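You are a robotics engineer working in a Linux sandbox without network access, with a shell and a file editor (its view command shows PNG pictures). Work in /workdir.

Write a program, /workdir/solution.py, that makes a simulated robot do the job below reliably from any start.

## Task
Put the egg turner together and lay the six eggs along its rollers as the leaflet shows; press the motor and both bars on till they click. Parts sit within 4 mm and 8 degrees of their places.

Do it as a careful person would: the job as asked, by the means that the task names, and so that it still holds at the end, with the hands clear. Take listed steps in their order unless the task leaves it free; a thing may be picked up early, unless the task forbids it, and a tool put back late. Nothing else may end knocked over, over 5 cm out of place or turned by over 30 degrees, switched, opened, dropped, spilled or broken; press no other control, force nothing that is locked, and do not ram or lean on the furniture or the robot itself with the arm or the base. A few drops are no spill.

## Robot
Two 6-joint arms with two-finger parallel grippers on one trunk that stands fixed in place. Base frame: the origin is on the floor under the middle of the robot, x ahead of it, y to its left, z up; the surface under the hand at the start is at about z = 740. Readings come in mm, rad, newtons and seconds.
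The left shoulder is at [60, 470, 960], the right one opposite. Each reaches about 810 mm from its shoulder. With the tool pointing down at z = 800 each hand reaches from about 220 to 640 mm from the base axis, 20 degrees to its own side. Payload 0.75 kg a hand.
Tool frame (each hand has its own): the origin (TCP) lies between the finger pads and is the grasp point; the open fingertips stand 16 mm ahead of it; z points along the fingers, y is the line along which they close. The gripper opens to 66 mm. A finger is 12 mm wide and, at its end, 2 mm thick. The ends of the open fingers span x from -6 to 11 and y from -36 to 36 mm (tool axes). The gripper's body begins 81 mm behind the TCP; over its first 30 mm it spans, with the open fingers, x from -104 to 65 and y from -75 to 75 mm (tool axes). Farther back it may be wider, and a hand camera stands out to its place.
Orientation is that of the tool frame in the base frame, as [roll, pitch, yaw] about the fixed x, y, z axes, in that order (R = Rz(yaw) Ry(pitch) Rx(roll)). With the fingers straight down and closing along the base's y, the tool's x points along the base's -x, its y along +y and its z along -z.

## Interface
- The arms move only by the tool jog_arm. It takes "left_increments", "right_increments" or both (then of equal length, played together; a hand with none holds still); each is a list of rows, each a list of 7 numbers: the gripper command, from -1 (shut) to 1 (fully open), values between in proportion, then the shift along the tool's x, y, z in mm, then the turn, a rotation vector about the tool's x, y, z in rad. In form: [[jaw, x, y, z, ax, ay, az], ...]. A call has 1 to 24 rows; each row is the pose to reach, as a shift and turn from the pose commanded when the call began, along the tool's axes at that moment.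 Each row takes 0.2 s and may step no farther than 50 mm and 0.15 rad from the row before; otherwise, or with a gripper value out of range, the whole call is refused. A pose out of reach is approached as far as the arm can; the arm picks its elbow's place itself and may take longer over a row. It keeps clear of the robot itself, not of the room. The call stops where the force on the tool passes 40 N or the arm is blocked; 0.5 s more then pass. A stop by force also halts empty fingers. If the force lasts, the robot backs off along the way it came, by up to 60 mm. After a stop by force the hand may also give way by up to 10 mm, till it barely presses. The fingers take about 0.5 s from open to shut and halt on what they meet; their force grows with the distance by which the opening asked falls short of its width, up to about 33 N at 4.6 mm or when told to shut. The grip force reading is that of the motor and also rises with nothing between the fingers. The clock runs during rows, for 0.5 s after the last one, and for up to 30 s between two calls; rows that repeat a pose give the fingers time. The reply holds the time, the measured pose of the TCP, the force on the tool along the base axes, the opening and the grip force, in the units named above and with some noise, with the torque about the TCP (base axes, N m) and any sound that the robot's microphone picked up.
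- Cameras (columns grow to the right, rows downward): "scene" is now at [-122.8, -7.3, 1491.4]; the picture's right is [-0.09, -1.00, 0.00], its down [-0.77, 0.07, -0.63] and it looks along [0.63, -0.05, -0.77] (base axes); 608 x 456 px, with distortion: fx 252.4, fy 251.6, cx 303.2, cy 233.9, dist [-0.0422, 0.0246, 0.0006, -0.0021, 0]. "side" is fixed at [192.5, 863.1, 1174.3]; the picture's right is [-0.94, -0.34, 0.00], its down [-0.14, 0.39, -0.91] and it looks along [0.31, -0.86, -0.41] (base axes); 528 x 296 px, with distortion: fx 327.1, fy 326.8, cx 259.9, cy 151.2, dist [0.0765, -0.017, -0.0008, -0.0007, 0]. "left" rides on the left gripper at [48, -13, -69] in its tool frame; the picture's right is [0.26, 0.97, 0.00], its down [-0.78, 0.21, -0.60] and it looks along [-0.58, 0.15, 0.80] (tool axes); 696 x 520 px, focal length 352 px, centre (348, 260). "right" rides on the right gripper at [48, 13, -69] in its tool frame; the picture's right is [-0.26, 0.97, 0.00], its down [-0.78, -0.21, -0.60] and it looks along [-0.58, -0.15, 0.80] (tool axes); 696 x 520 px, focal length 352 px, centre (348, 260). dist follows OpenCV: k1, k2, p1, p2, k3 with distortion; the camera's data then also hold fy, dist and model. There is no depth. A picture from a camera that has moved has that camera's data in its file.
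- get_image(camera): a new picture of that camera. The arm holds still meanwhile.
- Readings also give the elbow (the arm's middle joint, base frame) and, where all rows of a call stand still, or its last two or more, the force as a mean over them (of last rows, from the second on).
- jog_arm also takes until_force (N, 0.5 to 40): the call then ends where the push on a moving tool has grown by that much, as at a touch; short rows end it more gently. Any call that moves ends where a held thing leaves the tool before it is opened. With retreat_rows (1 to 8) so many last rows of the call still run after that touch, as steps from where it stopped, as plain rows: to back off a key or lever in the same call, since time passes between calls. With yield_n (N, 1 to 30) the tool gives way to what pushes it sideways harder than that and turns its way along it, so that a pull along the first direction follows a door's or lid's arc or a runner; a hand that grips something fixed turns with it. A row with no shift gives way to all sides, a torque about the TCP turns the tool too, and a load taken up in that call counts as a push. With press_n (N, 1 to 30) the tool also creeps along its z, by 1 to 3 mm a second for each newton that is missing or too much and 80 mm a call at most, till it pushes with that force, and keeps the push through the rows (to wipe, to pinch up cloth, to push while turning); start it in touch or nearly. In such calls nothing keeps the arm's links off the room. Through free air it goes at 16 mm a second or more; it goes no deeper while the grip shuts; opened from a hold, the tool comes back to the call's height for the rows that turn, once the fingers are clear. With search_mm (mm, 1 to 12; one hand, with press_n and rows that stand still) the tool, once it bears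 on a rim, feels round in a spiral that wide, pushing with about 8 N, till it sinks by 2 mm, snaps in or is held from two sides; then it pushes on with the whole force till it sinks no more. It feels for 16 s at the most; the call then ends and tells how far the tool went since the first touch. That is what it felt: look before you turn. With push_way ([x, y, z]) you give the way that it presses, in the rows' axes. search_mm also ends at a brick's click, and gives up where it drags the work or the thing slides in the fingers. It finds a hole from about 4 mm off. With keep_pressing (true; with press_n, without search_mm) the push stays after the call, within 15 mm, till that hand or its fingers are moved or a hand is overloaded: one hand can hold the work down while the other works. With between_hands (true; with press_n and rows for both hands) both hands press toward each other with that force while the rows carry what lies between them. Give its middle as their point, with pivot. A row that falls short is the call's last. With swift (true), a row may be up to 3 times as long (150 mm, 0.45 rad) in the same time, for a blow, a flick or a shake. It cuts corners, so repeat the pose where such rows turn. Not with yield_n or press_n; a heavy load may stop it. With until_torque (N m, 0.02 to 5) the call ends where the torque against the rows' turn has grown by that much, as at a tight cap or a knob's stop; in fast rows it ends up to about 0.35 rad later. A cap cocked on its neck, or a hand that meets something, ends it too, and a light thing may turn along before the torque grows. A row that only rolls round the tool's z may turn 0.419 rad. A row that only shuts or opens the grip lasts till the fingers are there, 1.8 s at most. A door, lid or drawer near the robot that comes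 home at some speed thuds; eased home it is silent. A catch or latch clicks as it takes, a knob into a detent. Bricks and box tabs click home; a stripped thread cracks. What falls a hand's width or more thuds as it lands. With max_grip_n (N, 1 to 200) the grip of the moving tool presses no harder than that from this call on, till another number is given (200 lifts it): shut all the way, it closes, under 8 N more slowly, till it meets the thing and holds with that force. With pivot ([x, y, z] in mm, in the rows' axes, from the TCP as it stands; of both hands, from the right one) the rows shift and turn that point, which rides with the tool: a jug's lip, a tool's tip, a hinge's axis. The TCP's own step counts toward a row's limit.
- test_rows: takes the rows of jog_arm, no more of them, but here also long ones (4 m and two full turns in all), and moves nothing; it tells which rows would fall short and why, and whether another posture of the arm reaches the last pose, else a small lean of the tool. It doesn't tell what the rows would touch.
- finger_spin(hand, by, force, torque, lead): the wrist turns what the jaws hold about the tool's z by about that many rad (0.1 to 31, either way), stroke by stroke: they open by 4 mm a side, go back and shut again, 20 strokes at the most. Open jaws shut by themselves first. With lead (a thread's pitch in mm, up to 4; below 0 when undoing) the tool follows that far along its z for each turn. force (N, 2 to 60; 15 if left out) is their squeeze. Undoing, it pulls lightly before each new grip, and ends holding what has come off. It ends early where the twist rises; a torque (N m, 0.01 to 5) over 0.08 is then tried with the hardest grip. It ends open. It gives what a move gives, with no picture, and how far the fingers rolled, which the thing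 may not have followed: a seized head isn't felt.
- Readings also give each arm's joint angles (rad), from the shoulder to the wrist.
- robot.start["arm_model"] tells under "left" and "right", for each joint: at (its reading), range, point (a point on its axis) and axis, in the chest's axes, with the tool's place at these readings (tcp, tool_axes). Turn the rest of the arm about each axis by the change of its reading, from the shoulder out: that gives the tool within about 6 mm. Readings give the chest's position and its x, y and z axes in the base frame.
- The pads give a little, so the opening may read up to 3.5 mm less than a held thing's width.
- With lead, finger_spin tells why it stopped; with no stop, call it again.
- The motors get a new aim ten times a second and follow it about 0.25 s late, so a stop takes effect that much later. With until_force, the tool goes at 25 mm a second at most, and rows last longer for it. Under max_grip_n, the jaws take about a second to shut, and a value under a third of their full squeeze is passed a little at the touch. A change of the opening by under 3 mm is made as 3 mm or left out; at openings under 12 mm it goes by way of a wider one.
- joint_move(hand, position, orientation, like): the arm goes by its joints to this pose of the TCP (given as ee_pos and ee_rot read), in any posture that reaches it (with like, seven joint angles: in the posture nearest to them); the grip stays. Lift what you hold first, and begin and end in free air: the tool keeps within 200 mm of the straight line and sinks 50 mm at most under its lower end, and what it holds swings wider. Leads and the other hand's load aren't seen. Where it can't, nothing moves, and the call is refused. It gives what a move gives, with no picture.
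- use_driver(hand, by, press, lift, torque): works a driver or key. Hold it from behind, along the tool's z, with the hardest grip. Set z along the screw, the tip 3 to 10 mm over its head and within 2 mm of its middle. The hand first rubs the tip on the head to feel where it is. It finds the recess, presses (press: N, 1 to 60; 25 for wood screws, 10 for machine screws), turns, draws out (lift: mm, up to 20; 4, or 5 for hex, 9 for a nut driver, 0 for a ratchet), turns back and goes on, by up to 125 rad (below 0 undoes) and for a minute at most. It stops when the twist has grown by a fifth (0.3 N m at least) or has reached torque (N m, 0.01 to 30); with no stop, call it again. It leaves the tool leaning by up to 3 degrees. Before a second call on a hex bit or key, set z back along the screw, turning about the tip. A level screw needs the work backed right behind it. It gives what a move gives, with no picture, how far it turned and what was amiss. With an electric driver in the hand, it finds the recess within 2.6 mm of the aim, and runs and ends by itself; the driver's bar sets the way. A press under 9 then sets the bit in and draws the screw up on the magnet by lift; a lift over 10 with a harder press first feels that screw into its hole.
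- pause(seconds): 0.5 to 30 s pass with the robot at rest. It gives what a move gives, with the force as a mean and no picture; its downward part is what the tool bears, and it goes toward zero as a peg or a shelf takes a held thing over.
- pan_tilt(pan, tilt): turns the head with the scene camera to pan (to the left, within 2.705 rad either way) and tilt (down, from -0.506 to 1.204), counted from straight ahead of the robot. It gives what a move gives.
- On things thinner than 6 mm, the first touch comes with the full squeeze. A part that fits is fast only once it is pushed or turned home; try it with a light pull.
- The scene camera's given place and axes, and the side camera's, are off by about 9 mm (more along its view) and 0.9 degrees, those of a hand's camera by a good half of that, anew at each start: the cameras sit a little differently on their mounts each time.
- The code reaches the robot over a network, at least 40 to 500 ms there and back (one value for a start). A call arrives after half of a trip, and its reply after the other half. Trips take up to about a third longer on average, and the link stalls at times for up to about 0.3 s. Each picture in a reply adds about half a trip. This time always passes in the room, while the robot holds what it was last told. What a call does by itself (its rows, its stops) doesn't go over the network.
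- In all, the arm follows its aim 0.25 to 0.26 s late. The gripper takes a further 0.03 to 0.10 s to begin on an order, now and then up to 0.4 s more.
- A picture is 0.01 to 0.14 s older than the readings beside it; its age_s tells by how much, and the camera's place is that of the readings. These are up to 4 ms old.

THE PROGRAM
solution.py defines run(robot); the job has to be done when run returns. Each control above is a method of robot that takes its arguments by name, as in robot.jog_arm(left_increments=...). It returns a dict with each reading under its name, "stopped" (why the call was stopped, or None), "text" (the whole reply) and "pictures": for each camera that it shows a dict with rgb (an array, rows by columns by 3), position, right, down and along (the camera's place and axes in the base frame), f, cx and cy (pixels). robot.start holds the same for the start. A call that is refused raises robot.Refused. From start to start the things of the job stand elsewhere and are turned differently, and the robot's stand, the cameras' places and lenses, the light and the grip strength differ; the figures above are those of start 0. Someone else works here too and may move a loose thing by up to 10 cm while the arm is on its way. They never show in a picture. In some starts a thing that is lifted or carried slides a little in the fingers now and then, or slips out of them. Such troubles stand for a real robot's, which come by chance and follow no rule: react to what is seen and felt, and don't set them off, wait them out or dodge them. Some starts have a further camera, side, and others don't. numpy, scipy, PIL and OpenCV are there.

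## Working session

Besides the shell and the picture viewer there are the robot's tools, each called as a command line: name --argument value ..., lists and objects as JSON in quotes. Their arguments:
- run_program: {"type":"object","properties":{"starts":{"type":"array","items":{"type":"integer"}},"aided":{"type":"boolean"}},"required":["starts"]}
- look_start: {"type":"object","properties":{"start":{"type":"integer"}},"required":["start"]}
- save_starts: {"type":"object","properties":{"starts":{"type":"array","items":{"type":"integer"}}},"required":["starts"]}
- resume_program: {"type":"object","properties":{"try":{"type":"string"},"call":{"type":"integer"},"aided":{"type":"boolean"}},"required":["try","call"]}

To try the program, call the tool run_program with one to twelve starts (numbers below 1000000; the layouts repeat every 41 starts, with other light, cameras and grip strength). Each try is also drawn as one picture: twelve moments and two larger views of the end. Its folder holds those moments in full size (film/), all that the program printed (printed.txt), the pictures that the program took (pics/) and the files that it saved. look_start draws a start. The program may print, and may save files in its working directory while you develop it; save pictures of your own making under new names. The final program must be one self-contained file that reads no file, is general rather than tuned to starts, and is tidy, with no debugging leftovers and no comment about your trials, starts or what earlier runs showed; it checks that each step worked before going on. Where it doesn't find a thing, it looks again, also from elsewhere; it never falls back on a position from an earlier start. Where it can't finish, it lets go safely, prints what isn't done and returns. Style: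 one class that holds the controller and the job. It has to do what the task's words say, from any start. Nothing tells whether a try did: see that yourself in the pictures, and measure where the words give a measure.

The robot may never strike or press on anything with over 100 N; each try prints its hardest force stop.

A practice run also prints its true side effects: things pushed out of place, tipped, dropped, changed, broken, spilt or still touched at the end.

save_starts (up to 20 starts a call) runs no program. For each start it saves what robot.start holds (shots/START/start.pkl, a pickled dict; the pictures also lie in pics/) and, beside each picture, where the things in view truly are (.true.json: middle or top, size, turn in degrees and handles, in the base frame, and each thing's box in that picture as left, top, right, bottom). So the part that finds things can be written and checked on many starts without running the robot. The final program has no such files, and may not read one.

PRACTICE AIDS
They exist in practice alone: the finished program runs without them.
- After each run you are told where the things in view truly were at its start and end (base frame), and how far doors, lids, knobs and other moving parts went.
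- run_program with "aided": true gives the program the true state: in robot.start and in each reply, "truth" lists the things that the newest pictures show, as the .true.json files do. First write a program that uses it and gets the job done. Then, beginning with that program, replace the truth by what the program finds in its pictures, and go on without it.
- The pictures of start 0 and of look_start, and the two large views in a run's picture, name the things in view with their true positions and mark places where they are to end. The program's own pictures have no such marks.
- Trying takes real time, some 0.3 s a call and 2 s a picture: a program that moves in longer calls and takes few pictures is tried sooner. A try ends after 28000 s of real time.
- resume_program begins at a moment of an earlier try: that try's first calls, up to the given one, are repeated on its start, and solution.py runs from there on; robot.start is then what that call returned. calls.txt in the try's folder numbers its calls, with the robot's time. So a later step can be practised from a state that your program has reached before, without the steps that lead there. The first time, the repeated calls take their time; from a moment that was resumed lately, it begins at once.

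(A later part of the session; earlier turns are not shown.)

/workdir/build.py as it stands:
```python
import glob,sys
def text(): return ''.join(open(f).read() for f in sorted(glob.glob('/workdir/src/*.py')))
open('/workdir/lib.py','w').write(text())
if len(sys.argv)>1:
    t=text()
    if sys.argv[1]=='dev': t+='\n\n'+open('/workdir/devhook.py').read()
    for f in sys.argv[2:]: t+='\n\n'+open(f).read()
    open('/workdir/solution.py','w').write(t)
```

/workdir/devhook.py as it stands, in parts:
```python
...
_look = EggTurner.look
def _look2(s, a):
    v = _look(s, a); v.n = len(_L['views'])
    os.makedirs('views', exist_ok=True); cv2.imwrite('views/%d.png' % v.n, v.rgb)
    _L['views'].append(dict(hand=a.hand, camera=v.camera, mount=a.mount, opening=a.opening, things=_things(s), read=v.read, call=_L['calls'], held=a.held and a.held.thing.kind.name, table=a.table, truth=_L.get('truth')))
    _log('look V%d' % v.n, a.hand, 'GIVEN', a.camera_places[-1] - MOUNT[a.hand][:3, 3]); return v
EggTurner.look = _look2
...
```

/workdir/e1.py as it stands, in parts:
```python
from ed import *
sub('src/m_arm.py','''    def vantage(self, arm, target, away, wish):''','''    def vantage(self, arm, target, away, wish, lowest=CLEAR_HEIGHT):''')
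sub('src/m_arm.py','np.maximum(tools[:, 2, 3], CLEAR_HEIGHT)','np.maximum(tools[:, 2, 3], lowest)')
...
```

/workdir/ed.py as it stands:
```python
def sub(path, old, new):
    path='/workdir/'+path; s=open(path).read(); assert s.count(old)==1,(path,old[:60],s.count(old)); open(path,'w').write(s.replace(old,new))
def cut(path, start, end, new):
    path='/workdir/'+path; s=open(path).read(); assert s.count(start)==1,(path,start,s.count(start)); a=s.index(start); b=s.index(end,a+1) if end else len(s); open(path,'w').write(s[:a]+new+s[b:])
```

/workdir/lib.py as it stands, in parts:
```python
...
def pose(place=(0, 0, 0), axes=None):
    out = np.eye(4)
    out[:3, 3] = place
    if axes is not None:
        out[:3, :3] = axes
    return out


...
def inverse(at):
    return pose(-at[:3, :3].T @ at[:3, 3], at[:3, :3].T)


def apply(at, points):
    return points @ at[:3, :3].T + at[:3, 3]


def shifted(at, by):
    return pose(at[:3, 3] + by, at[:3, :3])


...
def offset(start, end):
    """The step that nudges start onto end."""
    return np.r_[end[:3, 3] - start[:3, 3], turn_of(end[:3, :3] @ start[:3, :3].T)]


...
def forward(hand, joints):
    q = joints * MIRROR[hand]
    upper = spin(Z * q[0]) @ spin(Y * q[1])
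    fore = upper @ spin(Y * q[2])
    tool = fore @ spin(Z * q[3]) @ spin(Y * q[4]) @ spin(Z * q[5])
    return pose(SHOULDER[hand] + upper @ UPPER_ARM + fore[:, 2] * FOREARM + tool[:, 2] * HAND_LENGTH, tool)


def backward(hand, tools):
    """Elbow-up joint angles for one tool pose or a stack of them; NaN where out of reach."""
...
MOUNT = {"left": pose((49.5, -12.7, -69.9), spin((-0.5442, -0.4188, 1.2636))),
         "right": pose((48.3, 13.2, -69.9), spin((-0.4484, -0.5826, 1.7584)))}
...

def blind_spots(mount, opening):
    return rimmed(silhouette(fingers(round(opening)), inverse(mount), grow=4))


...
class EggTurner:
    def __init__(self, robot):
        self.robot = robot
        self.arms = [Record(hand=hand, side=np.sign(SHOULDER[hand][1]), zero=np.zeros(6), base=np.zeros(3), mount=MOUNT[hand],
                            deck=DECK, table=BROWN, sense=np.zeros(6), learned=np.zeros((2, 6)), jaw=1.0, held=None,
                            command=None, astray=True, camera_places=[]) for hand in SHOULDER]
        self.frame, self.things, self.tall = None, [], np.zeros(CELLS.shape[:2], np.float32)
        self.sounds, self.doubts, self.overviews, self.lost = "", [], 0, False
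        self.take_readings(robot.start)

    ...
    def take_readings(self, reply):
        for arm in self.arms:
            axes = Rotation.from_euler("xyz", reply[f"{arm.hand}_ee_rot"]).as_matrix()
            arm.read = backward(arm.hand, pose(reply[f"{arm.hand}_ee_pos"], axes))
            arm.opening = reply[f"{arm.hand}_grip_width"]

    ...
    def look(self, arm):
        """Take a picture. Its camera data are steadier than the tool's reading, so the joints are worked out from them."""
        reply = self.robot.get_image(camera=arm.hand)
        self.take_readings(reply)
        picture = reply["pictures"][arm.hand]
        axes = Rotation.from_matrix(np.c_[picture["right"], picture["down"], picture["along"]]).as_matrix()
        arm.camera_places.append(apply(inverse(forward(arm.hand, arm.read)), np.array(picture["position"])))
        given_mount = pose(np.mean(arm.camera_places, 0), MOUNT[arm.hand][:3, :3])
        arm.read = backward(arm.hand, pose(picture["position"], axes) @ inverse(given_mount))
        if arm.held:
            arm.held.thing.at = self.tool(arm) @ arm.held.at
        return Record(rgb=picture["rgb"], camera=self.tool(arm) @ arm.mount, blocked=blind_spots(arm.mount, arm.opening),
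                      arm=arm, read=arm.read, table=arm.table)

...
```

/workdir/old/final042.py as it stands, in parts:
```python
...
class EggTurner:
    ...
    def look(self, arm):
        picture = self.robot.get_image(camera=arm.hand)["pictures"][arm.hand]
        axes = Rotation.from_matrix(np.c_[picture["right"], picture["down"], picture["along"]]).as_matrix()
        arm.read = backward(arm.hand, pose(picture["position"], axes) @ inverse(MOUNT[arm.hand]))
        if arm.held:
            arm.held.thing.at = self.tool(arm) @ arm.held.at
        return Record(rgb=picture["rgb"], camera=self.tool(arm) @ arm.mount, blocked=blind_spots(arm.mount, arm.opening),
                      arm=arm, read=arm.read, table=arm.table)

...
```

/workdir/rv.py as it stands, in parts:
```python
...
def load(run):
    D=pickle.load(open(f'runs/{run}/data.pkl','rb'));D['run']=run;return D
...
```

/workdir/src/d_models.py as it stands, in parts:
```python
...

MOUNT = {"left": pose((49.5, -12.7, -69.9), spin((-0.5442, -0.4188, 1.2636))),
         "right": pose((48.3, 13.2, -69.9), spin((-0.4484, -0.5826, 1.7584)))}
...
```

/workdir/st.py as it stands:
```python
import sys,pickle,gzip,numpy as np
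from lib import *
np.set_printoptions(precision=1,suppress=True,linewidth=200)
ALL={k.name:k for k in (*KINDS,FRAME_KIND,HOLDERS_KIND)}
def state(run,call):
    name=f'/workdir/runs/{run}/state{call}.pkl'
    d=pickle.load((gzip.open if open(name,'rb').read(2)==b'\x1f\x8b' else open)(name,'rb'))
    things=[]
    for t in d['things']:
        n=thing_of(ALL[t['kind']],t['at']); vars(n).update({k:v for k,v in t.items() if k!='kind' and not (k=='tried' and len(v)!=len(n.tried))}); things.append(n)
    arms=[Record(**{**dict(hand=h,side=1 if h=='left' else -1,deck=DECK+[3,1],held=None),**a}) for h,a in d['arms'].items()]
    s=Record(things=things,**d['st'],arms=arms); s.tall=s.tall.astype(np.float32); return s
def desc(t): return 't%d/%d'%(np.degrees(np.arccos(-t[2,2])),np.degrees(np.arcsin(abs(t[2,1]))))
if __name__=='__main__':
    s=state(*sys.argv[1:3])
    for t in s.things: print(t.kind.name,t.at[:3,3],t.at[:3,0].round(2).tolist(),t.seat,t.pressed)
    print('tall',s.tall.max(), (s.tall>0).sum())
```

```bash
cd /workdir && python - <<'EOF'
from ed import *
p='src/m_arm.py'
sub(p,"camera_places=[]","given_mount=given_mount(robot.start, hand)")
cut(p,'        """Take a picture. Its camera data',"        if arm.held:\n            arm.held.thing.at = self.tool",'''        picture = self.robot.get_image(camera=arm.hand)["pictures"][arm.hand]
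        axes = Rotation.from_matrix(np.c_[picture["right"], picture["down"], picture["along"]]).as_matrix()
        arm.read = backward(arm.hand, pose(picture["position"], axes) @ inverse(arm.given_mount))
''')
sub(p,'''def blind_spots(mount, opening):''','''def tool_reading(reply, hand):
    return pose(reply[f"{hand}_ee_pos"], Rotation.from_euler("xyz", reply[f"{hand}_ee_rot"]).as_matrix())


def given_mount(start, hand):
    """Where on the gripper the camera's data put it: at its usual place, unless they differ by more than their noise."""
    shift = apply(inverse(tool_reading(start, hand)), np.array(start["pictures"][hand]["position"])) - MOUNT[hand][:3, 3]
    return shifted(MOUNT[hand], shift * (np.linalg.norm(shift) > 0.6))


def blind_spots(mount, opening):''')
sub(p,'''            axes = Rotation.from_euler("xyz", reply[f"{arm.hand}_ee_rot"]).as_matrix()
            arm.read = backward(arm.hand, pose(reply[f"{arm.hand}_ee_pos"], axes))
''','''            arm.read = backward(arm.hand, tool_reading(reply, arm.hand))
''')
sub('devhook.py',"    v = _look(s, a); v.n","    b = a.read; v = _look(s, a); v.n")
sub('devhook.py',"a.camera_places[-1] - MOUNT[a.hand][:3, 3])","(inverse(forward(a.hand, b)) @ forward(a.hand, a.read))[:3, 3])")
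EOF
python build.py dev; python - <<'EOF'
from lib import *
import pickle,glob
np.set_printoptions(precision=2,suppress=True,linewidth=200)
S=set();C=[];ns=[]
for d in sorted(glob.glob('shots/*')):
    st=pickle.load(open(d+'/start.pkl','rb'))
    C.append([*st['chest position'],*np.ravel(st['chest axes'])])
    for h in ('left','right'):
        p=st['pictures'][h];S.add((p['f'],p['cx'],p['cy'],p['rgb'].shape,tuple(sorted(p))))
        cam=pose(p['position'],Rotation.from_matrix(np.c_[p['right'],p['down'],p['along']]).as_matrix())
        o=offset(MOUNT[h],inverse(tool_reading(st,h))@cam);ns.append(o)
        if np.linalg.norm(o[:3])>.55 or np.linalg.norm(o[3:])>.0035: print(d,h,o[:3],o[3:]*1000,given_mount(st,h)[:3,3]-MOUNT[h][:3,3])
print(S);print(np.min(C,0),np.max(C,0));ns=np.array(ns);print(np.median(ns[::2],0)*[1,1,1,1e3,1e3,1e3],np.median(ns[1::2],0)*[1,1,1,1e3,1e3,1e3],len(ns))
EOF
```

```text
shots/100007 left [ 0.11  0.32 -0.44] [ 0.19 -0.9   0.53] [0. 0. 0.]
shots/100010 right [0.71 0.04 0.88] [0.39 0.34 1.13] [0.71 0.04 0.88]
shots/100018 left [0.28 0.46 0.16] [ 0.69 -1.4   2.06] [0. 0. 0.]
shots/16 left [1.07 0.05 0.66] [ 0.85 -0.64 -0.34] [1.07 0.05 0.66]
shots/18 right [-1.2  -0.28  1.13] [0.16 0.17 1.55] [-1.2  -0.28  1.13]
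shots/25 right [0.02 0.24 0.06] [ 1.46 -0.1   3.37] [0. 0. 0.]
shots/30 right [-0.52 -0.01  0.29] [-1.86  0.49  0.07] [0. 0. 0.]
shots/31 right [ 0.17  0.05 -0.18] [-0.63 -0.39  3.93] [0. 0. 0.]
shots/500026 left [-0.25  0.34 -0.44] [-0.73 -0.07  0.85] [-0.25  0.34 -0.44]
shots/500034 left [ 0.17  0.46 -0.29] [-0.11 -0.67  1.34] [0. 0. 0.]
shots/500039 right [-0.33 -0.51  0.16] [ 0.39  0.78 -0.99] [-0.33 -0.51  0.16]
shots/500040 left [ 0.07  0.12 -0.17] [-0.87  3.12  1.61] [0. 0. 0.]
shots/500040 right [-0.13 -0.08  0.05] [0.61 3.32 2.69] [0. 0. 0.]
shots/615 right [-2.67 -0.68  3.49] [-1.09  1.05  0.27] [-2.67 -0.68  3.49]
shots/7 left [ 0.41  0.21 -0.32] [ 0.43 -0.28 -1.24] [0. 0. 0.]
{(352.0, 348.0, 260.0, (520, 696, 3), ('age_s', 'along', 'cx', 'cy', 'down', 'f', 'position', 'rgb', 'right'))}
[ -0.2  -0.3 959.6   1.   -0.    0.    0.    1.    0.    0.    0.    1. ] [  0.3   0.3 960.2   1.    0.    0.    0.    1.    0.    0.    0.    1. ]
[ 0.07  0.12 -0.15  0.22  0.34  0.54] [-0.03 -0.06  0.03 -0.22  0.17  0.64] 162
```

```bash
cd /workdir && python - <<'EOF'
from ed import *
sub('src/m_arm.py',"np.linalg.norm(shift) > 0.6","np.linalg.norm(shift) > 0.8")
sub('src/d_models.py',"(49.5, -12.7, -69.9)","(49.6, -12.6, -70.0)")
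EOF
python build.py dev
```

```text
(no output)
```

run_program --starts '[615,100010]' --aided true

```text
start 615: the program ran to its end; ended at 1902 s after 832 calls; force stops 0; side effects: none; picture: runs/048_start615/film.png
truly, at the start (base frame, mm): egg roller middle [443.0, 347.0, 768.0], turned -90.0 degrees; egg roller middle [443.0, 299.0, 768.0], turned -90.0 degrees; egg roller middle [443.0, 251.0, 768.0], turned -90.0 degrees; egg roller middle [443.0, 203.0, 768.0], turned -90.0 degrees; idler gear middle [647.0, 330.0, 753.0], turned 36.0 degrees; idler gear middle [549.0, 427.0, 753.0], turned 37.0 degrees; idler gear middle [603.0, 415.0, 753.0], turned -67.0 degrees; dial thermometer middle [387.0, -300.0, 758.0], turned 163.0 degrees; pullet egg middle [469.0, -204.0, 768.0], turned -90.0 degrees; pullet egg middle [634.0, -286.0, 760.0], turned 170.0 degrees; pullet egg middle [527.0, -336.0, 767.0], turned 108.0 degrees; pullet egg middle [689.0, -367.0, 760.0], turned 3.0 degrees; pullet egg middle [670.0, -171.0, 759.0], turned 152.0 degrees; pullet egg middle [533.0, -462.0, 760.0], turned -1.0 degrees; turner motor middle [337.0, -447.0, 761.0], turned 148.0 degrees; wide gear bar middle [306.0, 0.0, 747.0], turned -92.0 degrees
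truly, at the end (base frame, mm): egg roller middle [448.0, -14.0, 768.0], turned -90.0 degrees; egg roller middle [449.0, 98.0, 768.0], turned -90.0 degrees; egg roller middle [449.0, 42.0, 768.0], turned -90.0 degrees; egg roller middle [448.0, -70.0, 768.0], turned -90.0 degrees; idler gear middle [525.0, 70.0, 768.0], turned -89.0 degrees; idler gear middle [524.0, -42.0, 768.0], turned 90.0 degrees; idler gear middle [525.0, 14.0, 768.0], turned -90.0 degrees; dial thermometer middle [336.0, -81.0, 753.0], turned 177.0 degrees; pullet egg middle [469.0, -204.0, 768.0], turned -90.0 degrees; pullet egg middle [634.0, -286.0, 760.0], turned 170.0 degrees; pullet egg middle [527.0, -336.0, 767.0], turned 108.0 degrees; pullet egg middle [689.0, -367.0, 760.0], turned 3.0 degrees; pullet egg middle [670.0, -171.0, 759.0], turned 152.0 degrees; pullet egg middle [533.0, -462.0, 760.0], turned -1.0 degrees; turner motor middle [546.0, -98.0, 769.0], turned -90.0 degrees; wide gear bar middle [524.0, 0.0, 792.0], turned -90.0 degrees
Trouble: the thermometer did not stay where it was put
Trouble: no thermometer is seen that can be reached
Trouble: no thermometer is seen that can be reached
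Trouble: no thermometer is seen that can be reached
Trouble: no thermometer is seen that can be reached
Trouble: no thermometer is seen that can be reached
Trouble: no thermometer is seen that can be reached
Not done: thermometer, egg
calls 832 views 210 t 1902.1 cpu 197 MB 386

start 100010: the program ran to its end; ended at 2124 s after 970 calls; force stops 2, the hardest at 40 N; side effects: none; picture: runs/048_start100010/film.png
truly, at the start (base frame, mm): egg roller middle [580.0, 437.0, 758.0], turned 121.0 degrees; egg roller middle [443.0, 298.0, 768.0], turned -90.0 degrees; egg roller middle [443.0, 251.0, 768.0], turned -90.0 degrees; egg roller middle [443.0, 202.0, 768.0], turned -90.0 degrees; idler gear middle [632.0, 51.0, 753.0], turned -87.0 degrees; idler gear middle [706.0, 278.0, 753.0], turned 101.0 degrees; idler gear middle [624.0, 198.0, 753.0], turned -117.0 degrees; dial thermometer middle [441.0, -357.0, 766.0], turned 179.0 degrees; pullet egg middle [628.0, -104.0, 760.0], turned -5.0 degrees; pullet egg middle [638.0, -322.0, 760.0], turned 100.0 degrees; pullet egg middle [404.0, -185.0, 760.0], turned -12.0 degrees; pullet egg middle [448.0, -433.0, 760.0], turned -4.0 degrees; pullet egg middle [533.0, -458.0, 760.0], turned -80.0 degrees; pullet egg middle [657.0, -257.0, 759.0], turned 14.0 degrees; turner motor middle [302.0, -194.0, 761.0], turned -79.0 degrees; wide gear bar middle [288.0, 13.0, 747.0], turned -91.0 degrees
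truly, at the end (base frame, mm): egg roller middle [447.0, 98.0, 768.0], turned -90.0 degrees; egg roller middle [449.0, -14.0, 768.0], turned -90.0 degrees; egg roller middle [449.0, 42.0, 768.0], turned -90.0 degrees; egg roller middle [447.0, -71.0, 768.0], turned -90.0 degrees; idler gear middle [523.0, -42.0, 768.0], turned 90.0 degrees; idler gear middle [524.0, 14.0, 768.0], turned 90.0 degrees; idler gear middle [523.0, 70.0, 768.0], turned -90.0 degrees; dial thermometer middle [561.0, 74.0, 769.0], turned -24.0 degrees; pullet egg middle [473.0, -42.0, 786.0], turned -90.0 degrees; pullet egg middle [406.0, -42.0, 786.0], turned -90.0 degrees; pullet egg middle [406.0, 70.0, 786.0], turned -90.0 degrees; pullet egg middle [472.0, 70.0, 786.0], turned -91.0 degrees; pullet egg middle [406.0, 14.0, 787.0], turned -90.0 degrees; pullet egg middle [472.0, 14.0, 787.0], turned -90.0 degrees; turner motor middle [547.0, -98.0, 769.0], turned -90.0 degrees; wide gear bar middle [524.0, 0.0, 792.0], turned -90.0 degrees
Done.
calls 970 views 177 t 2123.8 cpu 179 MB 361
```

```bash
cd /workdir; L=runs/048_start615/log.txt; grep GIVEN $L | awk '{gsub(/[\[\]]/," ");n[$3]++;x[$3]+=$5;y[$3]+=$6;z[$3]+=$7}END{for(k in n)print k,n[k],x[k]/n[k],y[k]/n[k],z[k]/n[k]}'; n=$(grep -n "PLAN.*thermometer" $L | head -1 | cut -d: -f1); sed -n "$n,\$p" $L | grep -v "^ *#\|miss\|glide\|travel" | head -90 | cut -c1-200
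```

```text
left 119 0.0310924 0.0184874 0.0428571
right 91 0.0395604 0.0230769 0.0549451
PLAN at call 494 thermometer move(right thermometer[ 383.2 -300.3  765.7] [324.9 -81.8 756.8] g8 c10.8 pick0.2 o52 place0.4 l0.5) seatNone 7.5s
pick move(right thermometer[ 383.2 -300.3  765.7] [324.9 -81.8 756.8] g8 c10.8 pick0.2 o52 place0.4 l0.5) seatNone (t=1072)
  set_jaws right 66.00 (t=1072)
  look V99 right GIVEN [0.1 0.2 0.2]
  recognise thermometer[ 383.2 -300.3  765.7] V99 (t=1091)
    refit F102 thermometer V99 s0.57 n176 [ 3.8 -1.9  0.1] [ -7.8 -28.1   3. ]
    see_part thermometer[ 388.6 -302.3  766.4] [V99] 6 
      refit F103 thermometer V99 s0.80 n166 [-0.1 -0.1  0.1] [-0.4  0.9  0.1]
      -> True
    SEEN True thermometer[ 389.2 -302.3  765.2] x [0.0, -0.0, 1.0] seat None TRUE [387, -300, 758] yaw 163 tilt 0
    -> True
  look V100 right GIVEN [0.2 0.  0.1]
  see_part thermometer[ 389.2 -302.3  765.2] [V99,V100] 2 (t=1095)
    refit F104 thermometer V100 s0.68 n299 [-0.3  0.6  1.2] [3.7 1.8 4.7]
    -> True
  SEEN True thermometer[ 389.3 -302.4  765.2] x [0.0, -0.0, 1.0] seat None TRUE [387, -300, 758] yaw 163 tilt 0
  set_jaws right 52.00 (t=1095)
  line_up right <[ 397.8 -305.9  793. ] t30> [[ 3.5  0.  16. ]] 1.00 (t=1096)
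  lower right <[ 397.8 -305.9  780.2] t30> (t=1098)
    -> 0.66
  set_jaws right 0 200 (t=1100)
  -> True
place right <[324.9 -81.8 756.8] t147> None (t=1103)
  look V101 right GIVEN [ 0.2 -0.   0.2]
  see_held right V101 (t=1116)
    refit F105 thermometer V101 s0.64 n102 [-0.5  0.5  0.4] [0.1 0.  0. ]
  look V102 right GIVEN [-0.2 -0.1  0.6]
  see_held right V102 (t=1118)
    refit F106 thermometer V102 s0.82 n105 [ 1.6 -2.1 -1.2] [0. 0. 0.]
  line_up right <[318.8 -74.9 802.2] t27> arr 0.70 (t=1118)
  lower right <[318.8 -74.9 775.7] t27> (t=1121)
    -> 0.09
  set_jaws right 50.20 (t=1124)
  set_jaws right 66.00 (t=1128)
  look V103 right GIVEN [0.3 0.1 0.1]
  see_part thermometer[324.9 -81.8 756.8] [V103] 4 (t=1129)
    refit F107 thermometer V103 s0.30 n172 [ 0.8  1.  -0.4] [ 0.1  0.1 -7.7]
    -> False
  SEEN False thermometer[324.9 -81.8 756.8] x [-0.59, 0.6, 0.54] seat None TRUE [336, -81, 753] yaw 177 tilt 56
  recognise thermometer[324.9 -81.8 756.8] V103 (t=1129)
    refit F108 thermometer V103 s0.29 n172 [ 6.  -1.5  1.9] [-3.8 -3.8  7.8]
    see_part thermometer[324.9 -81.8 756.8] [V103] 6 
      refit F109 thermometer V103 s0.29 n172 [ 6.  -1.5  1.9] [-3.8 -3.8  7.8]
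      -> False
    SEEN False thermometer[324.9 -81.8 756.8] x [-0.59, 0.6, 0.54] seat None TRUE [336, -81, 753] yaw 177 tilt 56
    -> False
  !! the thermometer did not stay where it was put
!! STEP Lost the thermometer did not stay where it was put 
survey (t=1132)
  inspect (t=1132)
    set_jaws left 66.00 
    look V104 left GIVEN [ 0.2 -0.1 -0.2]
    see_frame V104 12 
      -> True
    set_jaws right 66.00 
    look V105 right GIVEN [-0.3 -0.1  0.1]
    see_frame V105 12 
      -> True
    -> True
  overview (t=1177)
    set_jaws left 66.00 
    look V106 left GIVEN [ 0.2 -0.   0.3]
    look V107 left GIVEN [0.3 0.1 0.1]
    look V108 left GIVEN [-0.1 -0.   0.3]
    look V109 left GIVEN [0.2 0.2 0.4]
    look V110 left GIVEN [ 0.3  0.1 -0.2]
    look V111 left GIVEN [0.1 0.1 0. ]
    look V112 left GIVEN [ 0.  -0.   0.3]
    look V113 left GIVEN [-0.2 -0.3  0.2]
    set_jaws right 66.00 
    look V114 right GIVEN [-0.2 -0.1  0.1]
    look V115 right GIVEN [-0.   0.  -0.3]
    look V116 right GIVEN [0.2 0.  0. ]
    look V117 right GIVEN [ 0.2  0.1 -0. ]
    look V118 right GIVEN [0.1 0.2 0.1]
    look V119 right GIVEN [-0.1  0.1 -0. ]
    look V120 right GIVEN [ 0.2 -0.2  0.1]
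    -> [V106,V107,V108,V109,V110,V111,V112,V113,V114,V115,V116,V117,V118,V119,V120]
  find_parts [V106,V107,V108,V109,V110,V111,V112,V113,V114,V115,V116,V117,V118,V119,V120] (t=1252)
  FOUND egg[ 691.4 -372.5  759.7] x [-0.03, 1.0, 0.01] TRUE [689, -367, 760] yaw 3 tilt 0 pitch 0
  FOUND egg[ 636.5 -291.2  761. ] x [-0.18, -0.98, 0.02] TRUE [634, -286, 760] yaw 170 tilt 0 pitch 0
  FOUND egg[ 673.7 -176.3  759.6] x [-0.16, 0.99, -0.01] TRUE [670, -171, 759] yaw 152 tilt 112 pitch 13
  FOUND egg[ 534.2 -465.   760.8] x [0.03, 1.0, 0.0] TRUE [533, -462, 760] yaw -1 tilt 0 pitch 0
  FOUND egg[ 529.1 -340.1  769. ] x [-0.94, -0.33, -0.02] TRUE [527, -336, 767] yaw 108 tilt 16 pitch 12
  FOUND egg[ 471.8 -207.1  767.9] x [1.0, -0.01, -0.01] TRUE [469, -204, 768] yaw -90 tilt 0 pitch 0
  FOUND thermometer[339.3 -77.5 757.4] x [-0.13, 0.81, 0.57] TRUE [336, -81, 753] yaw 177 tilt 56
PLAN at call 572 thermometer None 7.0s
!! STEP Lost no thermometer is seen that can be reached 
survey (t=1252)
  inspect (t=1252)
```

```bash
cd /workdir && cat src/h_plan.py
```

```text
# ---------------------------------------------------------------- planning moves

MOST_TILT, MOST_SIDE_TILT = np.radians([57, 38])
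MARGINS = ((4, 8, 0.0), (2, 8, 0.7), (1, 4, 2.5), (0, 2, 8.0))  # beside the fingertips, beside the rest, cost
EASY, FEASIBLE = 10.0, 60.0
TABLE_EDGE = -228.0  # the table's near edge, from the racks' origin
NO_MOVE = Record(cost=np.inf)


def headroom(ground, arm, tools, openings, close, wide):
    """How far each tool pose must rise for the gripper to clear the ground."""
    lifts = [lift(ground, tools, BODY, wide, wide, arm.deck)]
    for side in (-1, 1):
        moved = tools.copy()
        moved[:, :3, 3] += tools[:, :3, 1] * np.reshape(side * openings / 2, (-1, 1))
        lifts.append(lift(ground, moved, FINGER_END * [1, side, 1], close, 0.3 * close, arm.deck))
        lifts.append(lift(ground, moved, FINGER_REST * [1, side, 1], wide, wide / 2, arm.deck))
    return np.max(lifts, 0)


def approaches(own, at, arm, ground, grasps, drops=(0, 0)):
    """For each grasp the best way to have the tool at a part: cost, tool pose, opening, and lift within drops."""
    tools = ((at @ own.turns)[:, None] @ np.array([grasp.at for grasp in grasps])).reshape(-1, 4, 4)
    widths = np.tile([grasp.width for grasp in grasps], len(own.turns))
    tilt, aside = np.arccos(np.clip(-tools[:, 2, 2], -1, 1)), np.arcsin(np.minimum(np.abs(tools[:, 2, 1]), 1))
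    awkward = wobble(arm, tools) + (tilt / 0.6) ** 2 + (aside / 0.4) ** 2
    live = np.nonzero(np.isfinite(awkward) & (tilt < MOST_TILT) & (aside < MOST_SIDE_TILT))[0]
    best = np.tile([np.inf, 0, 0], (len(tools), 1))
    for close, wide, penalty in MARGINS:
        beaten = best[:, 0].reshape(len(own.turns), -1).min(0)
        live = live[awkward[live] + penalty < beaten[live % len(grasps)]]
        if len(live):
            opening = (widths[live] + 2 * close + 4) / np.cos(aside[live]) + 10 * np.tan(aside[live])
            opening = np.minimum(opening, FULL_OPENING)
            up = np.max([headroom(ground, arm, tools[live], gap, close, wide) for gap in (opening, widths[live])], 0)
            up = np.maximum(up, drops[0])
            cost = awkward[live] + penalty + (up / (drops[1] + 1)) ** 2 * (drops[1] > 0) + 10 * np.maximum(up - drops[1], 0)
            better = cost < best[live, 0]
            best[live[better]] = np.c_[cost, opening, up][better]
    chosen = best[:, 0].reshape(len(own.turns), -1).argmin(0) * len(grasps) + np.arange(len(grasps))
    return [Record(cost=best[k, 0], tool=tools[k], opening=best[k, 1], lift=best[k, 2]) for k in chosen]


def cheapest(options):
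    return min(options, key=lambda option: option.cost, default=NO_MOVE)


def picks_of(own, at, ground, arms):
    return {arm: approaches(own, at, arm, ground, own.grasps) for arm in arms}


def drops_of(own, seat):
    """From how high a part may be let go: a seat guides it, a free spot does not."""
    return own.least_drop, 2 if seat is None else own.most_drop


def places_of(own, goal, ground, arms, seat=None):
    return {arm: approaches(own, goal, arm, ground, own.grasps, drops_of(own, seat)) for arm in arms}


def best_move(thing, picks, places, goal, seat=None):
    """The cheapest way for one hand to take a thing and set it down at a goal, which may be a seat."""
    return cheapest(
        Record(cost=picks[arm][k].cost + places[arm][k].cost + grasp.cost + thing.tried[k], arm=arm, thing=thing,
               goal=goal, seat=seat, grasp=k, pick=picks[arm][k], place=places[arm][k])
        for arm in picks for k, grasp in enumerate(thing.kind.grasps) if seat is None or not grasp.rough)


def free_spots(thing, ground, holders, handlers, least_way=0):
    """Level places where a part can be put down with room all round: as it lies, or in a pose that it keeps well.

    Each of the handlers gives, for a move to or from such a place, what the move's other end costs each arm.
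    """
    own, best = thing.kind, []
    lies = np.argmin([abs(rest[2, 0] - settled(own, thing.at)[2, 0]) for rest in own.rests])
    for rest in (own.rests[k] for k in {*range(own.stable), lies}):
        spots = np.array([holders @ pose((x, y, level), spin(Z * np.radians(yaw))) @ rest
                          for level in ((0, FLOOR) if np.ptp(own.skin, axis=0).max() < 60 else (0,))
                          for yaw in range(0, 1 if abs(rest[2, 0]) > 0.99 else 360 if own.flip is None or rest[2, 0] else 180, 45)
                          for x, y in product(range(-180, 181, 35), range(-560, 561, 40))])
        places = spread_out(spots, own.skin[::4])
        level, wider = places[..., 2].min(1), places + 0.5 * (places - spots[:, None, :3, 3])
        from_edge = places[..., 0].min(1) - holders[0, 3] - TABLE_EDGE
        way = np.linalg.norm((spots - thing.at)[:, :2, 3], axis=1)
        free = ((under(ground, places, 12).max(1) < level + 2) & (under(ground, wider, 0).min(1) > level - 3)
                & (from_edge > 25) & (way >= least_way))
        risk = np.maximum(110 - from_edge, 0) / 25
        cost = 2 * (under(ground, places, 24).max(1) > level + 12) + risk + way / 500
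        for costs in handlers:
            reach = {arm: np.linalg.norm(spots[:, :2, 3] - SHOULDER[arm.hand][:2], axis=1) for arm in costs}
            cost += np.min([costs[arm] + (np.maximum(np.abs(reach[arm] - 420) - 100, 0) / 50) ** 2 for arm in costs], 0)
        best += [Record(at=spots[k], cost=risk[k]) for k in np.argsort(np.where(free, cost, np.inf))[:min(48, free.sum())]]
    return best


def by_free_spot(thing, ground, holders, picks, onward=()):
    """The best move of a thing to a free spot, counting what it then costs to one of the onward goals.

    With no such goals the thing is only in the way, and goes well away from where it lies.
    """
    fine = [k for k, grasp in enumerate(thing.kind.grasps) if not grasp.rough]
    best, handlers = NO_MOVE, [{arm: cheapest(picks[arm]).cost for arm in picks}]
    if onward:
        handlers.append({arm: min(goal.places[arm][k].cost for goal in onward for k in fine) for arm in picks})
    for spot in free_spots(thing, ground, holders, handlers, 0 if onward else 180):
        move = best_move(thing, picks, places_of(thing.kind, spot.at, ground, picks), spot.at)
        move.cost += spot.cost + 6
        if onward and move.cost < best.cost:
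            again = picks_of(thing.kind, spot.at, ground, picks)
            move.cost += cheapest(best_move(thing, again, goal.places, goal.at, goal.seat) for goal in onward).cost
        best = cheapest([best, move])
    return best


def ease(picks):
    return cheapest(way for ways in picks.values() for way in ways).cost


def make_room(thing, things, tall, arms):
    """The move of a loose neighbour after which a thing would be much easier to take, if there is one."""
    def picks_without(moved, *gone):
        return picks_of(moved.kind, moved.at, ground_of(tall, things, moved, *gone), arms)

    now = min(ease(picks_without(thing)), 2 * FEASIBLE)
    for other in things[2:]:
        if other is not thing and other.seat is None and np.linalg.norm((other.at - thing.at)[:2, 3]) < 200:
            gain = now - ease(picks_without(thing, other))
            if gain > EASY:
                move = by_free_spot(other, ground_of(tall, things, other), things[1].at, picks_without(other))
                if move.cost < min(gain, FEASIBLE):
                    return move
    return None


def fetch_early(things, tall, arms):
    """The move of a part that would be much harder to take once those before it are in place, if there is one."""
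    built = [thing_of(own, things[0].at @ seat) for own in KINDS for seat in own.seats]
    for thing in (thing for thing in things[2:] if thing.seat is None and thing.kind is not KINDS[0]):
        own = thing.kind
        before = [part for part in built if KINDS.index(part.kind) < KINDS.index(own)]
        later = ease(picks_of(own, thing.at, ground_of(tall, things[:2] + before), arms))
        if later > 2 * EASY:
            picks = picks_of(own, thing.at, ground_of(tall, things, thing), arms)
            if ease(picks) < later - EASY:
                move = by_free_spot(thing, ground_of(tall, things + built, thing), things[1].at, picks)
                if move.cost < min(later, FEASIBLE):
                    return move
    return None


def plan(own, things, tall, arms):
    """The next move toward filling a kind's seats, hardest first: straight there, from a filled seat, or by a free spot."""
    def goal_at(seat, ground):
        at = things[0].at @ own.seats[seat]
        return Record(seat=seat, at=at, places=places_of(own, at, ground, arms, seat))

    def move_to(thing, goal):
        return best_move(thing, picks[thing], goal.places, goal.at, goal.seat)

    mine = [thing for thing in things if thing.kind is own]
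    loose = [thing for thing in mine if thing.seat is None]
    empty = [seat for seat in range(len(own.seats)) if all(thing.seat != seat for thing in mine)]
    picks, goals = {}, {}
    for thing in mine:
        ground = ground_of(tall, things, thing)
        picks[thing], goals[thing] = picks_of(own, thing.at, ground, arms), [goal_at(seat, ground) for seat in empty]
    for thing in sorted(loose, key=lambda thing: -ease(picks[thing])):
        alone = ease(picks_of(own, thing.at, ground_of(tall, things, *loose), arms))
        if 5 < ease(picks[thing]) < min(FEASIBLE, alone + 3):
            loose = [thing]
            break
    options = [cheapest(move_to(thing, goals[thing][k]) for thing in loose) for k in range(len(empty))]
    for seated in (thing for thing in mine if thing.seat is not None and max(move.cost for move in options) > 6):
        refill = cheapest(move_to(thing, goal_at(seated.seat, ground_of(tall, things, seated, thing))) for thing in loose)
        for k, goal in enumerate(goals[seated]):
            move = move_to(seated, goal)
            move.cost += 5 + refill.cost
            options[k] = cheapest([options[k], move])
    best = max((move for move in options if move.cost < EASY), key=lambda move: move.cost, default=cheapest(options))
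    for thing in loose if best.cost >= EASY else ():
        best = cheapest([best, by_free_spot(thing, ground_of(tall, things, thing), things[1].at, picks[thing], goals[thing])])
    for thing in loose if best.cost > 2 * EASY else ():
        move = make_room(thing, things, tall, arms)
        if move:
            return move
    return best if best.cost < FEASIBLE else None
```

```bash
cd /workdir && cat t19.py; grep -n "def build_thermometer" -A4 src/d_models.py; for f in runs/03[3-9]_*/log.txt runs/04*/log.txt; do awk -v f=$f '/^PLAN.*thermometer.*seatNone/{p=$0;on=1;next} on&&/^place /{pl=1} on&&pl&&/SEEN/{print substr(f,6,14), substr(p,index(p,"move(")+5,75), $2, substr($0,index($0,"TRUE")); on=0;pl=0} /^PLAN/{on=0;pl=0}' $f; done
```

```text
from st import *
import time
for a in sys.argv[1:]:
    run,call=a.split('@')
    s=state(run,call);t=time.time()
    own=[k for k in KINDS if len({x.seat for x in s.things if x.kind is k and x.seat is not None})<len(k.seats)][0]
    m=plan(own,s.things,s.tall,s.arms)
    print(run,call,own.name,*( (m.arm.hand,m.thing.at[:3,3],m.goal[:3,3],m.goal[2,0].round(2),m.seat,'g%d c%.1f'%(m.grasp,m.cost),desc(m.pick.tool),'l%.1f'%m.pick.lift) if m else ('None',)),'%.1fs'%(time.time()-t))
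135:def build_thermometer():
136-    return shape(rod(-25, 0, 3.9), lathe([(0, 20), (10.5, 20), (12, 19)], rims=[(0, 20), (10.5, 20), (12, 18.4)], smooth=True),
137-                 marks=[circle(np.eye(4), 12, 1.3)])
138-
139-
033_start21/lo right thermometer[ 490.2 -270.5  757. ] [240.2 -39.1 765. ] g11 c15.2 pick2 True TRUE [237, -39, 759] yaw 18 tilt 0
033_start33/lo right thermometer[ 289.9 -364.9  765.9] [235.3 -28.6 765. ] g0 c9.7 pick0.1 True TRUE [237, -29, 759] yaw 79 tilt 0
033_start39/lo right thermometer[ 454.8 -356.8  762.9] [ 512.6 -543.4  760. ] g28 c14.3 pi True TRUE [514, -546, 760] yaw 1 tilt 90
034_start0/log right thermometer[ 385.5 -302.5  765.3] [290.2  -1.4 765. ] g2 c11.1 pick0. True TRUE [285, 0, 759] yaw 81 tilt 0
034_start11/lo right thermometer[ 445.5 -357.7  772.8] [293.1 -40.3 765. ] g1 c11.2 pick0. True TRUE [287, -39, 759] yaw -128 tilt 0
034_start14/lo right thermometer[ 372.  -400.5  754.7] [284.8  82.5 760. ] g28 c25.1 pick1 True TRUE [282, 72, 760] yaw 0 tilt 90
034_start2/log right thermometer[ 490.8 -336.2  771.7] [290.  -41.5 765. ] g1 c11.0 pick0. True TRUE [286, -41, 759] yaw 112 tilt 0
035_start11/lo right thermometer[ 444.7 -359.1  774.1] [293.  -40.8 765. ] g0 c11.4 pick0. True TRUE [287, -41, 759] yaw 59 tilt 0
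035_start5/log right thermometer[ 508.4 -329.8  771.8] [288.8 -41.4 765. ] g1 c11.0 pick0. True TRUE [285, -40, 759] yaw -92 tilt 0
036_start12/lo right thermometer[ 456.7 -242.3  774.2] [282.5 -39.3 765. ] g0 c10.7 pick0. True TRUE [286, -41, 759] yaw 151 tilt 0
036_start17/lo right thermometer[ 380.4 -273.3  767.2] [282.1 -37.9 765. ] g0 c10.7 pick0. True TRUE [285, -40, 758] yaw 68 tilt 0
037_start20/lo right thermometer[ 505.6 -303.   774.1] [289.7 -38.7 765. ] g1 c10.8 pick0. True TRUE [287, -40, 759] yaw -67 tilt 0
037_start27/lo right thermometer[ 489.  -440.5  767. ] [288.1 -41.2 765. ] g0 c11.0 pick0. True TRUE [286, -40, 759] yaw 167 tilt 0
037_start28/lo right thermometer[ 597.8 -329.6  766.4] [238.4   2.5 765. ] g0 c10.1 pick0. True TRUE [235, 0, 759] yaw 142 tilt 0
037_start30/lo right thermometer[ 409.6 -347.6  767.2] [292.1 -37.7 765. ] g0 c10.9 pick0. True TRUE [287, -38, 759] yaw 11 tilt 0
038_start31/lo right thermometer[ 656.6 -350.8  766.7] [286.4  -9.6 765. ] g2 c13.5 pick0. True TRUE [285, -10, 759] yaw 79 tilt 0
038_start36/lo right thermometer[ 635.  -273.3  765.7] [ 322.5 -110.6  765. ] g2 c9.9 pick True TRUE [322, -110, 759] yaw -69 tilt 0
038_start37/lo right thermometer[ 485.3 -315.4  762.5] [ 459.4 -542.2  760. ] g29 c15.3 pi True TRUE [461, -544, 760] yaw 0 tilt 90
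038_start38/lo right thermometer[ 338.2 -287.6  765.4] [288.2 -42.7 765. ] g1 c11.1 pick0. True TRUE [286, -39, 758] yaw 3 tilt 0
040_start34/lo right thermometer[ 331.5 -448.6  766.2] [289.9 -52.3 765. ] g0 c13.3 pick0. True TRUE [285, -50, 759] yaw 76 tilt 0
040_start52/lo right thermometer[ 444.9 -358.5  774. ] [ 327.3 -161.2  765. ] g0 c11.1 pic True TRUE [321, -160, 759] yaw 164 tilt 0
041_start207/l right thermometer[ 490.4 -336.2  771.8] [ 324.9 -161.4  765. ] g0 c11.0 pic True TRUE [320, -160, 759] yaw -8 tilt 0
043_start615/l right thermometer[ 384.  -294.6  760.9] [289.5 -79.8 756.8] g10 c13.7 pick2 True TRUE [279, -85, 753] yaw -128 tilt 56
048_start10001 right thermometer[ 444.8 -358.1  772.6] [ 327.2 -160.7  765. ] g0 c11.3 pic True TRUE [320, -158, 759] yaw -91 tilt 0
048_start615/l right thermometer[ 383.2 -300.3  765.7] [324.9 -81.8 756.8] g8 c10.8 pick0. False TRUE [336, -81, 753] yaw 177 tilt 56
```

```bash
cd /workdir && L=runs/048_start100010/log.txt; grep -n -i "force\|stopp" $L | grep -v "^.*set_jaws" | head; for n in $(grep -n -i "#.*force" $L | cut -d: -f1 | head -2); do sed -n "$((n-16)),$((n+6))p" $L | cut -c1-220; echo ....; done
```

```text
1602:    #466 jog_arm r 2 F [-0.1 -0.7  0.7] w 0.0 0.1 stopped in row 2 (right hand): the force on the tool passed its limit at 40 N (the readings are from after the stops so far: 1, the hardest at 40 N
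1679:    #501 jog_arm l 2 F [-3.3  2.6 -0.1] w 0.0 0.1 stopped in row 2 (left hand): the force on the tool passed its limit at 40 N (the readings are from after the  stops so far: 2, the hardest at 40 N
        miss [-0.8 -0.5 -1.8] [-3.   4.   1.9]
    lower right <[523.2  -6.  816.4] t26> 
      glide right <[523.2  -6.  816.4] t26> 
        #457 jog_arm r 4 F [0.8 1.4 4.1] w 0.0 22.4  
        miss [0.3 1.3 4. ] [ 8.3 -6.6  1.7]
      glide right <[523.2  -6.  812.5] t26> 
        #458 jog_arm r 5 F [-8.1 -8.7  4.1] w 0.0 22.4  
        miss [2.4 2.  7.6] [  9.7 -10.5   1.2]
      -> 3.67
    #459 jog_arm r 2 F [-3.7 -3.8  7.8] w 0.0 22.8  
    #460 jog_arm r 2 F [ 2.4  5.4 16.1] w 0.0 22.6  
    #461 jog_arm r 2 F [ 0.1  1.8 16.8] w 0.0 22.9  
    #462 jog_arm r 2 F [ 6.6  8.1 22.9] w 0.0 22.7  
    #463 jog_arm r 2 F [ 4.7  7.1 25.5] w 0.0 22.6  
    #464 jog_arm r 2 F [ 3.5  4.  26.4] w 0.0 22.4  
    #465 jog_arm r 2 F [-0.7 -0.5 28.8] w 0.0 23.3  
    #466 jog_arm r 2 F [-0.1 -0.7  0.7] w 0.0 0.1 stopped in row 2 (right hand): the force on the tool passed its limit at 40 N (the readings are from after the stops so far: 1, the hardest at 40 N
    glide right <[521.5  -2.1 870.9] t27> 
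      #467 jog_arm r 12 F [ 3.5  3.3 -2.2] w 0.0 0.0  stops so far: 1, the hardest at 40 N
      miss [ 5.2  0.2 15. ] [ 22.2 -20.2   1.1]
    -> False
  inspect (t=1028)
    set_jaws left 66.00 
....
      glide left <[527.9  83.7 826.1] t18> 
        #491 jog_arm l 7 F [ 0.8 -1.4  2.4] w 0.0 22.9  stops so far: 1, the hardest at 40 N
        miss [-0.1  0.2 -1.2] [-1.   2.   8.5]
    lower left <[527.9  83.7 817.6] t18> 
      glide left <[527.9  83.7 817.6] t18> 
        #492 jog_arm l 5 F [-3.5  3.5  5.1] w 0.0 23.3  stops so far: 1, the hardest at 40 N
        miss [ 0.3 -0.6  0.2] [-3.9 -1.5 -0.3]
      -> 0.16
    #493 jog_arm l 2 F [-1.9  2.2  8.4] w 0.0 22.9  stops so far: 1, the hardest at 40 N
    #494 jog_arm l 2 F [ 1.  -1.3 18.1] w 0.0 22.4  stops so far: 1, the hardest at 40 N
    #495 jog_arm l 2 F [-0.2  0.  15.3] w 0.0 22.5  stops so far: 1, the hardest at 40 N
    #496 jog_arm l 2 F [ 1.5  0.5 19.9] w 0.0 22.5  stops so far: 1, the hardest at 40 N
    #497 jog_arm l 2 F [ 2.1 -1.4 21.8] w 0.0 22.8  stops so far: 1, the hardest at 40 N
    #498 jog_arm l 2 F [ 5.1 -3.9 29.2] w 0.0 22.9  stops so far: 1, the hardest at 40 N
    #499 jog_arm l 2 F [ 8.9 -8.1 33.9] w 0.0 22.9  stops so far: 1, the hardest at 40 N
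    #500 jog_arm l 2 F [ 5.9 -3.9 33.3] w 0.0 22.7  stops so far: 1, the hardest at 40 N
    #501 jog_arm l 2 F [-3.3  2.6 -0.1] w 0.0 0.1 stopped in row 2 (left hand): the force on the tool passed its limit at 40 N (the readings are from after the  stops so far: 2, the hardest at 40 N
    glide left <[527.4  84.  867.1] t17> 
      #502 jog_arm l 12 F [ 0.5  0.4 -2.9] w 0.0 0.0  stops so far: 2, the hardest at 40 N
      miss [ 2.9 -1.8 13.7] [-18.5 -22.4  -7.3]
    -> False
  inspect (t=1114)
    set_jaws left 66.00 
....
```

```bash
cd /workdir && L=runs/048_start100010/log.txt; n=$(grep -n "PLAN.*wide bar" $L | head -1 | cut -d: -f1); sed -n "$n,1790p" $L | grep -v "miss\|glide\|travel\|set_jaws\|look V\|-> True\|see_part" | awk '!/^ *#/ || /snap|click|[Ss]ound|heard/ || /jog_arm . 2 F/' | cut -c1-170 | head -100
```

```text
PLAN at call 406 wide bar move(left wide bar[295.1  11.4 742. ] [531.3  -2.3 784.3] g38 c3.4 pick1.2 o42 place1.6 l0.5) seat0 0.1s
pick move(left wide bar[295.1  11.4 742. ] [531.3  -2.3 784.3] g38 c3.4 pick1.2 o42 place1.6 l0.5) seat0 (t=898)
  see_frame V81 (t=924)
    refit F79 frame V81 s0.85 n742 [0.9 0.6 0. ] [ 0.  -0.   0.1]
  recognise wide bar[295.1  11.4 742. ] V81 (t=924)
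    refit F80 wide bar V81 s1.00 n267 [ 0.3  0.9 -1.3] [-0.5  0.1  0.4]
      refit F81 wide bar V81 s1.00 n267 [ 0.3  0.9 -1.3] [-0.5  0.1  0.4]
    SEEN True wide bar[295.2  12.3 740.2] x [-1.0, 0.02, -0.0] seat None TRUE [288, 13, 747] yaw -91 tilt 0
    refit F82 wide bar V82 s0.90 n52 [ 0.6 -0.8  0.7] [0.  0.  0.4]
  SEEN True wide bar[295.5  11.5 740.1] x [-1.0, 0.02, 0.0] seat None TRUE [288, 13, 747] yaw -91 tilt 0
    refit F83 wide bar V83 s1.00 n128 [-0.6  0.2  0.9] [ 0.1  0.  -0.2]
  SEEN True wide bar[294.8  11.5 740.4] x [-1.0, 0.02, 0.0] seat None TRUE [288, 13, 747] yaw -91 tilt 0
  line_up left <[295.6  42.5 770.9] t29> [[ 3.5  0.  16. ]] 1.00 (t=940)
  lower left <[295.6  42.5 759.5] t29> (t=941)
    -> -0.65
  see_held left V84 (t=946)
    refit F84 wide bar V84 s1.00 n80 [-0.2 -0.1  0.3] [-0.1 -0.1 -0.4]
place left <[531.3  -2.3 784.3] t179> 0 (t=948)
  see_held left V85 (t=960)
    refit F85 wide bar V85 s0.95 n81 [-0.1  0.  -0.1] [-0.1 -0.  -0. ]
  see_frame V85 (t=960)
  see_held left V86 (t=962)
    refit F86 wide bar V86 s0.95 n80 [-0. -0.  0.] [-0. -0. -0.]
  see_frame V86 (t=962)
  line_up left <[531.8  29.4 815.7] t29> arr 0.70 (t=962)
  lower left <[531.8  29.4 803.2] t29> (t=963)
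    -> 9.48
  see_held left V87 (t=969)
    refit F87 wide bar V87 s0.96 n80 [ 0.1 -0.   0.1] [0.4 0.  0.1]
  see_frame V87 (t=969)
  line_up left <[531.8  31.4 815.4] t30> arr 0.70 (t=969)
  lower left <[531.8  31.4 802.9] t30> (t=971)
    -> 5.46
  see_frame V88 (t=978)
    refit F88 wide bar V88 s0.94 n180 [ 1.1 -0.9  4.8] [-1.   0.1  0.6]
  SEEN True wide bar[532.7  -1.8 789.1] x [1.0, 0.01, -0.0] seat 0 TRUE [526, 1, 797] yaw -89 tilt 3
press wide bar[532.7  -1.8 789.1] (t=978)
  push_down wide bar[532.7  -1.8 789.1] [ 0.   0.  14.6] (t=978)
    see_frame V89 
      refit F89 frame V89 s0.66 n187 [-0.1 -0.6  0.1] [0.  0.  0.1]
    line_up right <[523.2  -6.  820.4] t26> [[ 3.5  0.  16. ]] 1.50 
    lower right <[523.2  -6.  816.4] t26> 
      -> 3.67
    #459 jog_arm r 2 F [-3.7 -3.8  7.8] w 0.0 22.8  
    #460 jog_arm r 2 F [ 2.4  5.4 16.1] w 0.0 22.6  
    #461 jog_arm r 2 F [ 0.1  1.8 16.8] w 0.0 22.9  
    #462 jog_arm r 2 F [ 6.6  8.1 22.9] w 0.0 22.7  
    #463 jog_arm r 2 F [ 4.7  7.1 25.5] w 0.0 22.6  
    #464 jog_arm r 2 F [ 3.5  4.  26.4] w 0.0 22.4  
    #465 jog_arm r 2 F [-0.7 -0.5 28.8] w 0.0 23.3  
    #466 jog_arm r 2 F [-0.1 -0.7  0.7] w 0.0 0.1 stopped in row 2 (right hand): the force on the tool passed its limit at 40 N (the readings are from after the stops so 
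    -> False
  inspect (t=1028)
    take_command right 
    see_frame V90 12 
    see_frame V91 12 
      refit F90 wide bar V90 s0.93 n308 [-0.2 -2.9  1.2] [-0.5  1.9  0.2]
    SEEN True wide bar[532.4  -1.9 790.3] x [1.0, 0.01, -0.04] seat 0 TRUE [525, 1, 797] yaw -89 tilt 3
  push_down wide bar[532.4  -1.9 790.3] [ 0.  79.3 14.6] (t=1072)
    see_frame V92 
    line_up left <[527.9  83.7 821.6] t18> [[ 3.5  0.  16. ]] 1.50 
    lower left <[527.9  83.7 817.6] t18> 
      -> 0.16
    #493 jog_arm l 2 F [-1.9  2.2  8.4] w 0.0 22.9  stops so far: 1, the hardest at 40 N
    #494 jog_arm l 2 F [ 1.  -1.3 18.1] w 0.0 22.4  stops so far: 1, the hardest at 40 N
    #495 jog_arm l 2 F [-0.2  0.  15.3] w 0.0 22.5  stops so far: 1, the hardest at 40 N
    #496 jog_arm l 2 F [ 1.5  0.5 19.9] w 0.0 22.5  stops so far: 1, the hardest at 40 N
    #497 jog_arm l 2 F [ 2.1 -1.4 21.8] w 0.0 22.8  stops so far: 1, the hardest at 40 N
    #498 jog_arm l 2 F [ 5.1 -3.9 29.2] w 0.0 22.9  stops so far: 1, the hardest at 40 N
    #499 jog_arm l 2 F [ 8.9 -8.1 33.9] w 0.0 22.9  stops so far: 1, the hardest at 40 N
    #500 jog_arm l 2 F [ 5.9 -3.9 33.3] w 0.0 22.7  stops so far: 1, the hardest at 40 N
    #501 jog_arm l 2 F [-3.3  2.6 -0.1] w 0.0 0.1 stopped in row 2 (left hand): the force on the tool passed its limit at 40 N (the readings are from after the  stops so 
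    -> False
  inspect (t=1114)
    take_command left 
    see_frame V93 12 
    see_frame V94 12 
      refit F91 wide bar V93 s0.93 n301 [-0.7  2.6 -4.9] [ 0.5  0.2 -1.4]
    SEEN True wide bar[532.3  -1.8 784.3] x [1.0, -0.01, -0.0] seat 0 TRUE [524, 0, 793] yaw -90 tilt 0
  push_down wide bar[532.3  -1.8 784.3] [  0.  -79.3  14.6] (t=1145)
    see_frame V95 
    line_up right <[526.  -82.4 818.3] t8> [[ 3.5  0.  16. ]] 1.50 
    lower right <[526.  -82.4 814.3] t8> 
      -> 1.04
    #521 jog_arm r 2 F [-6.4 -5.3 12.2] w 0.0 22.8  stops so far: 2, the hardest at 40 N
    #522 jog_arm r 2 F [-1.7  0.1 16.9] w 0.0 22.7  stops so far: 2, the hardest at 40 N
    #523 jog_arm r 2 F [ 0.8  1.3 22.3] w 0.0 22.7  stops so far: 2, the hardest at 40 N
    #524 jog_arm r 2 F [ 5.6  5.9 27.4] w 0.0 22.5  heard: snap | stops so far: 2, the hardest at 40 N
inspect (t=1165)
  see_frame V96 12 (t=1188)
  see_frame V97 12 (t=1209)
PLAN at call 539 narrow bar move(left narrow bar[295.8 297.2 740.3] [368.6  12.7 776.5] g6 c0.3 pick0.1 o28 place0.2 l0.5) seat0 0.2s
pick move(left narrow bar[295.8 297.2 740.3] [368.6  12.7 776.5] g6 c0.3 pick0.1 o28 place0.2 l0.5) seat0 (t=1209)
  recognise narrow bar[295.8 297.2 740.3] V98 (t=1225)
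    refit F92 narrow bar V98 s0.98 n322 [0.3 1.1 3.2] [ 0.3  0.6 -0. ]
      refit F93 narrow bar V98 s0.98 n322 [0.3 1.1 3.2] [ 0.3  0.6 -0. ]
```

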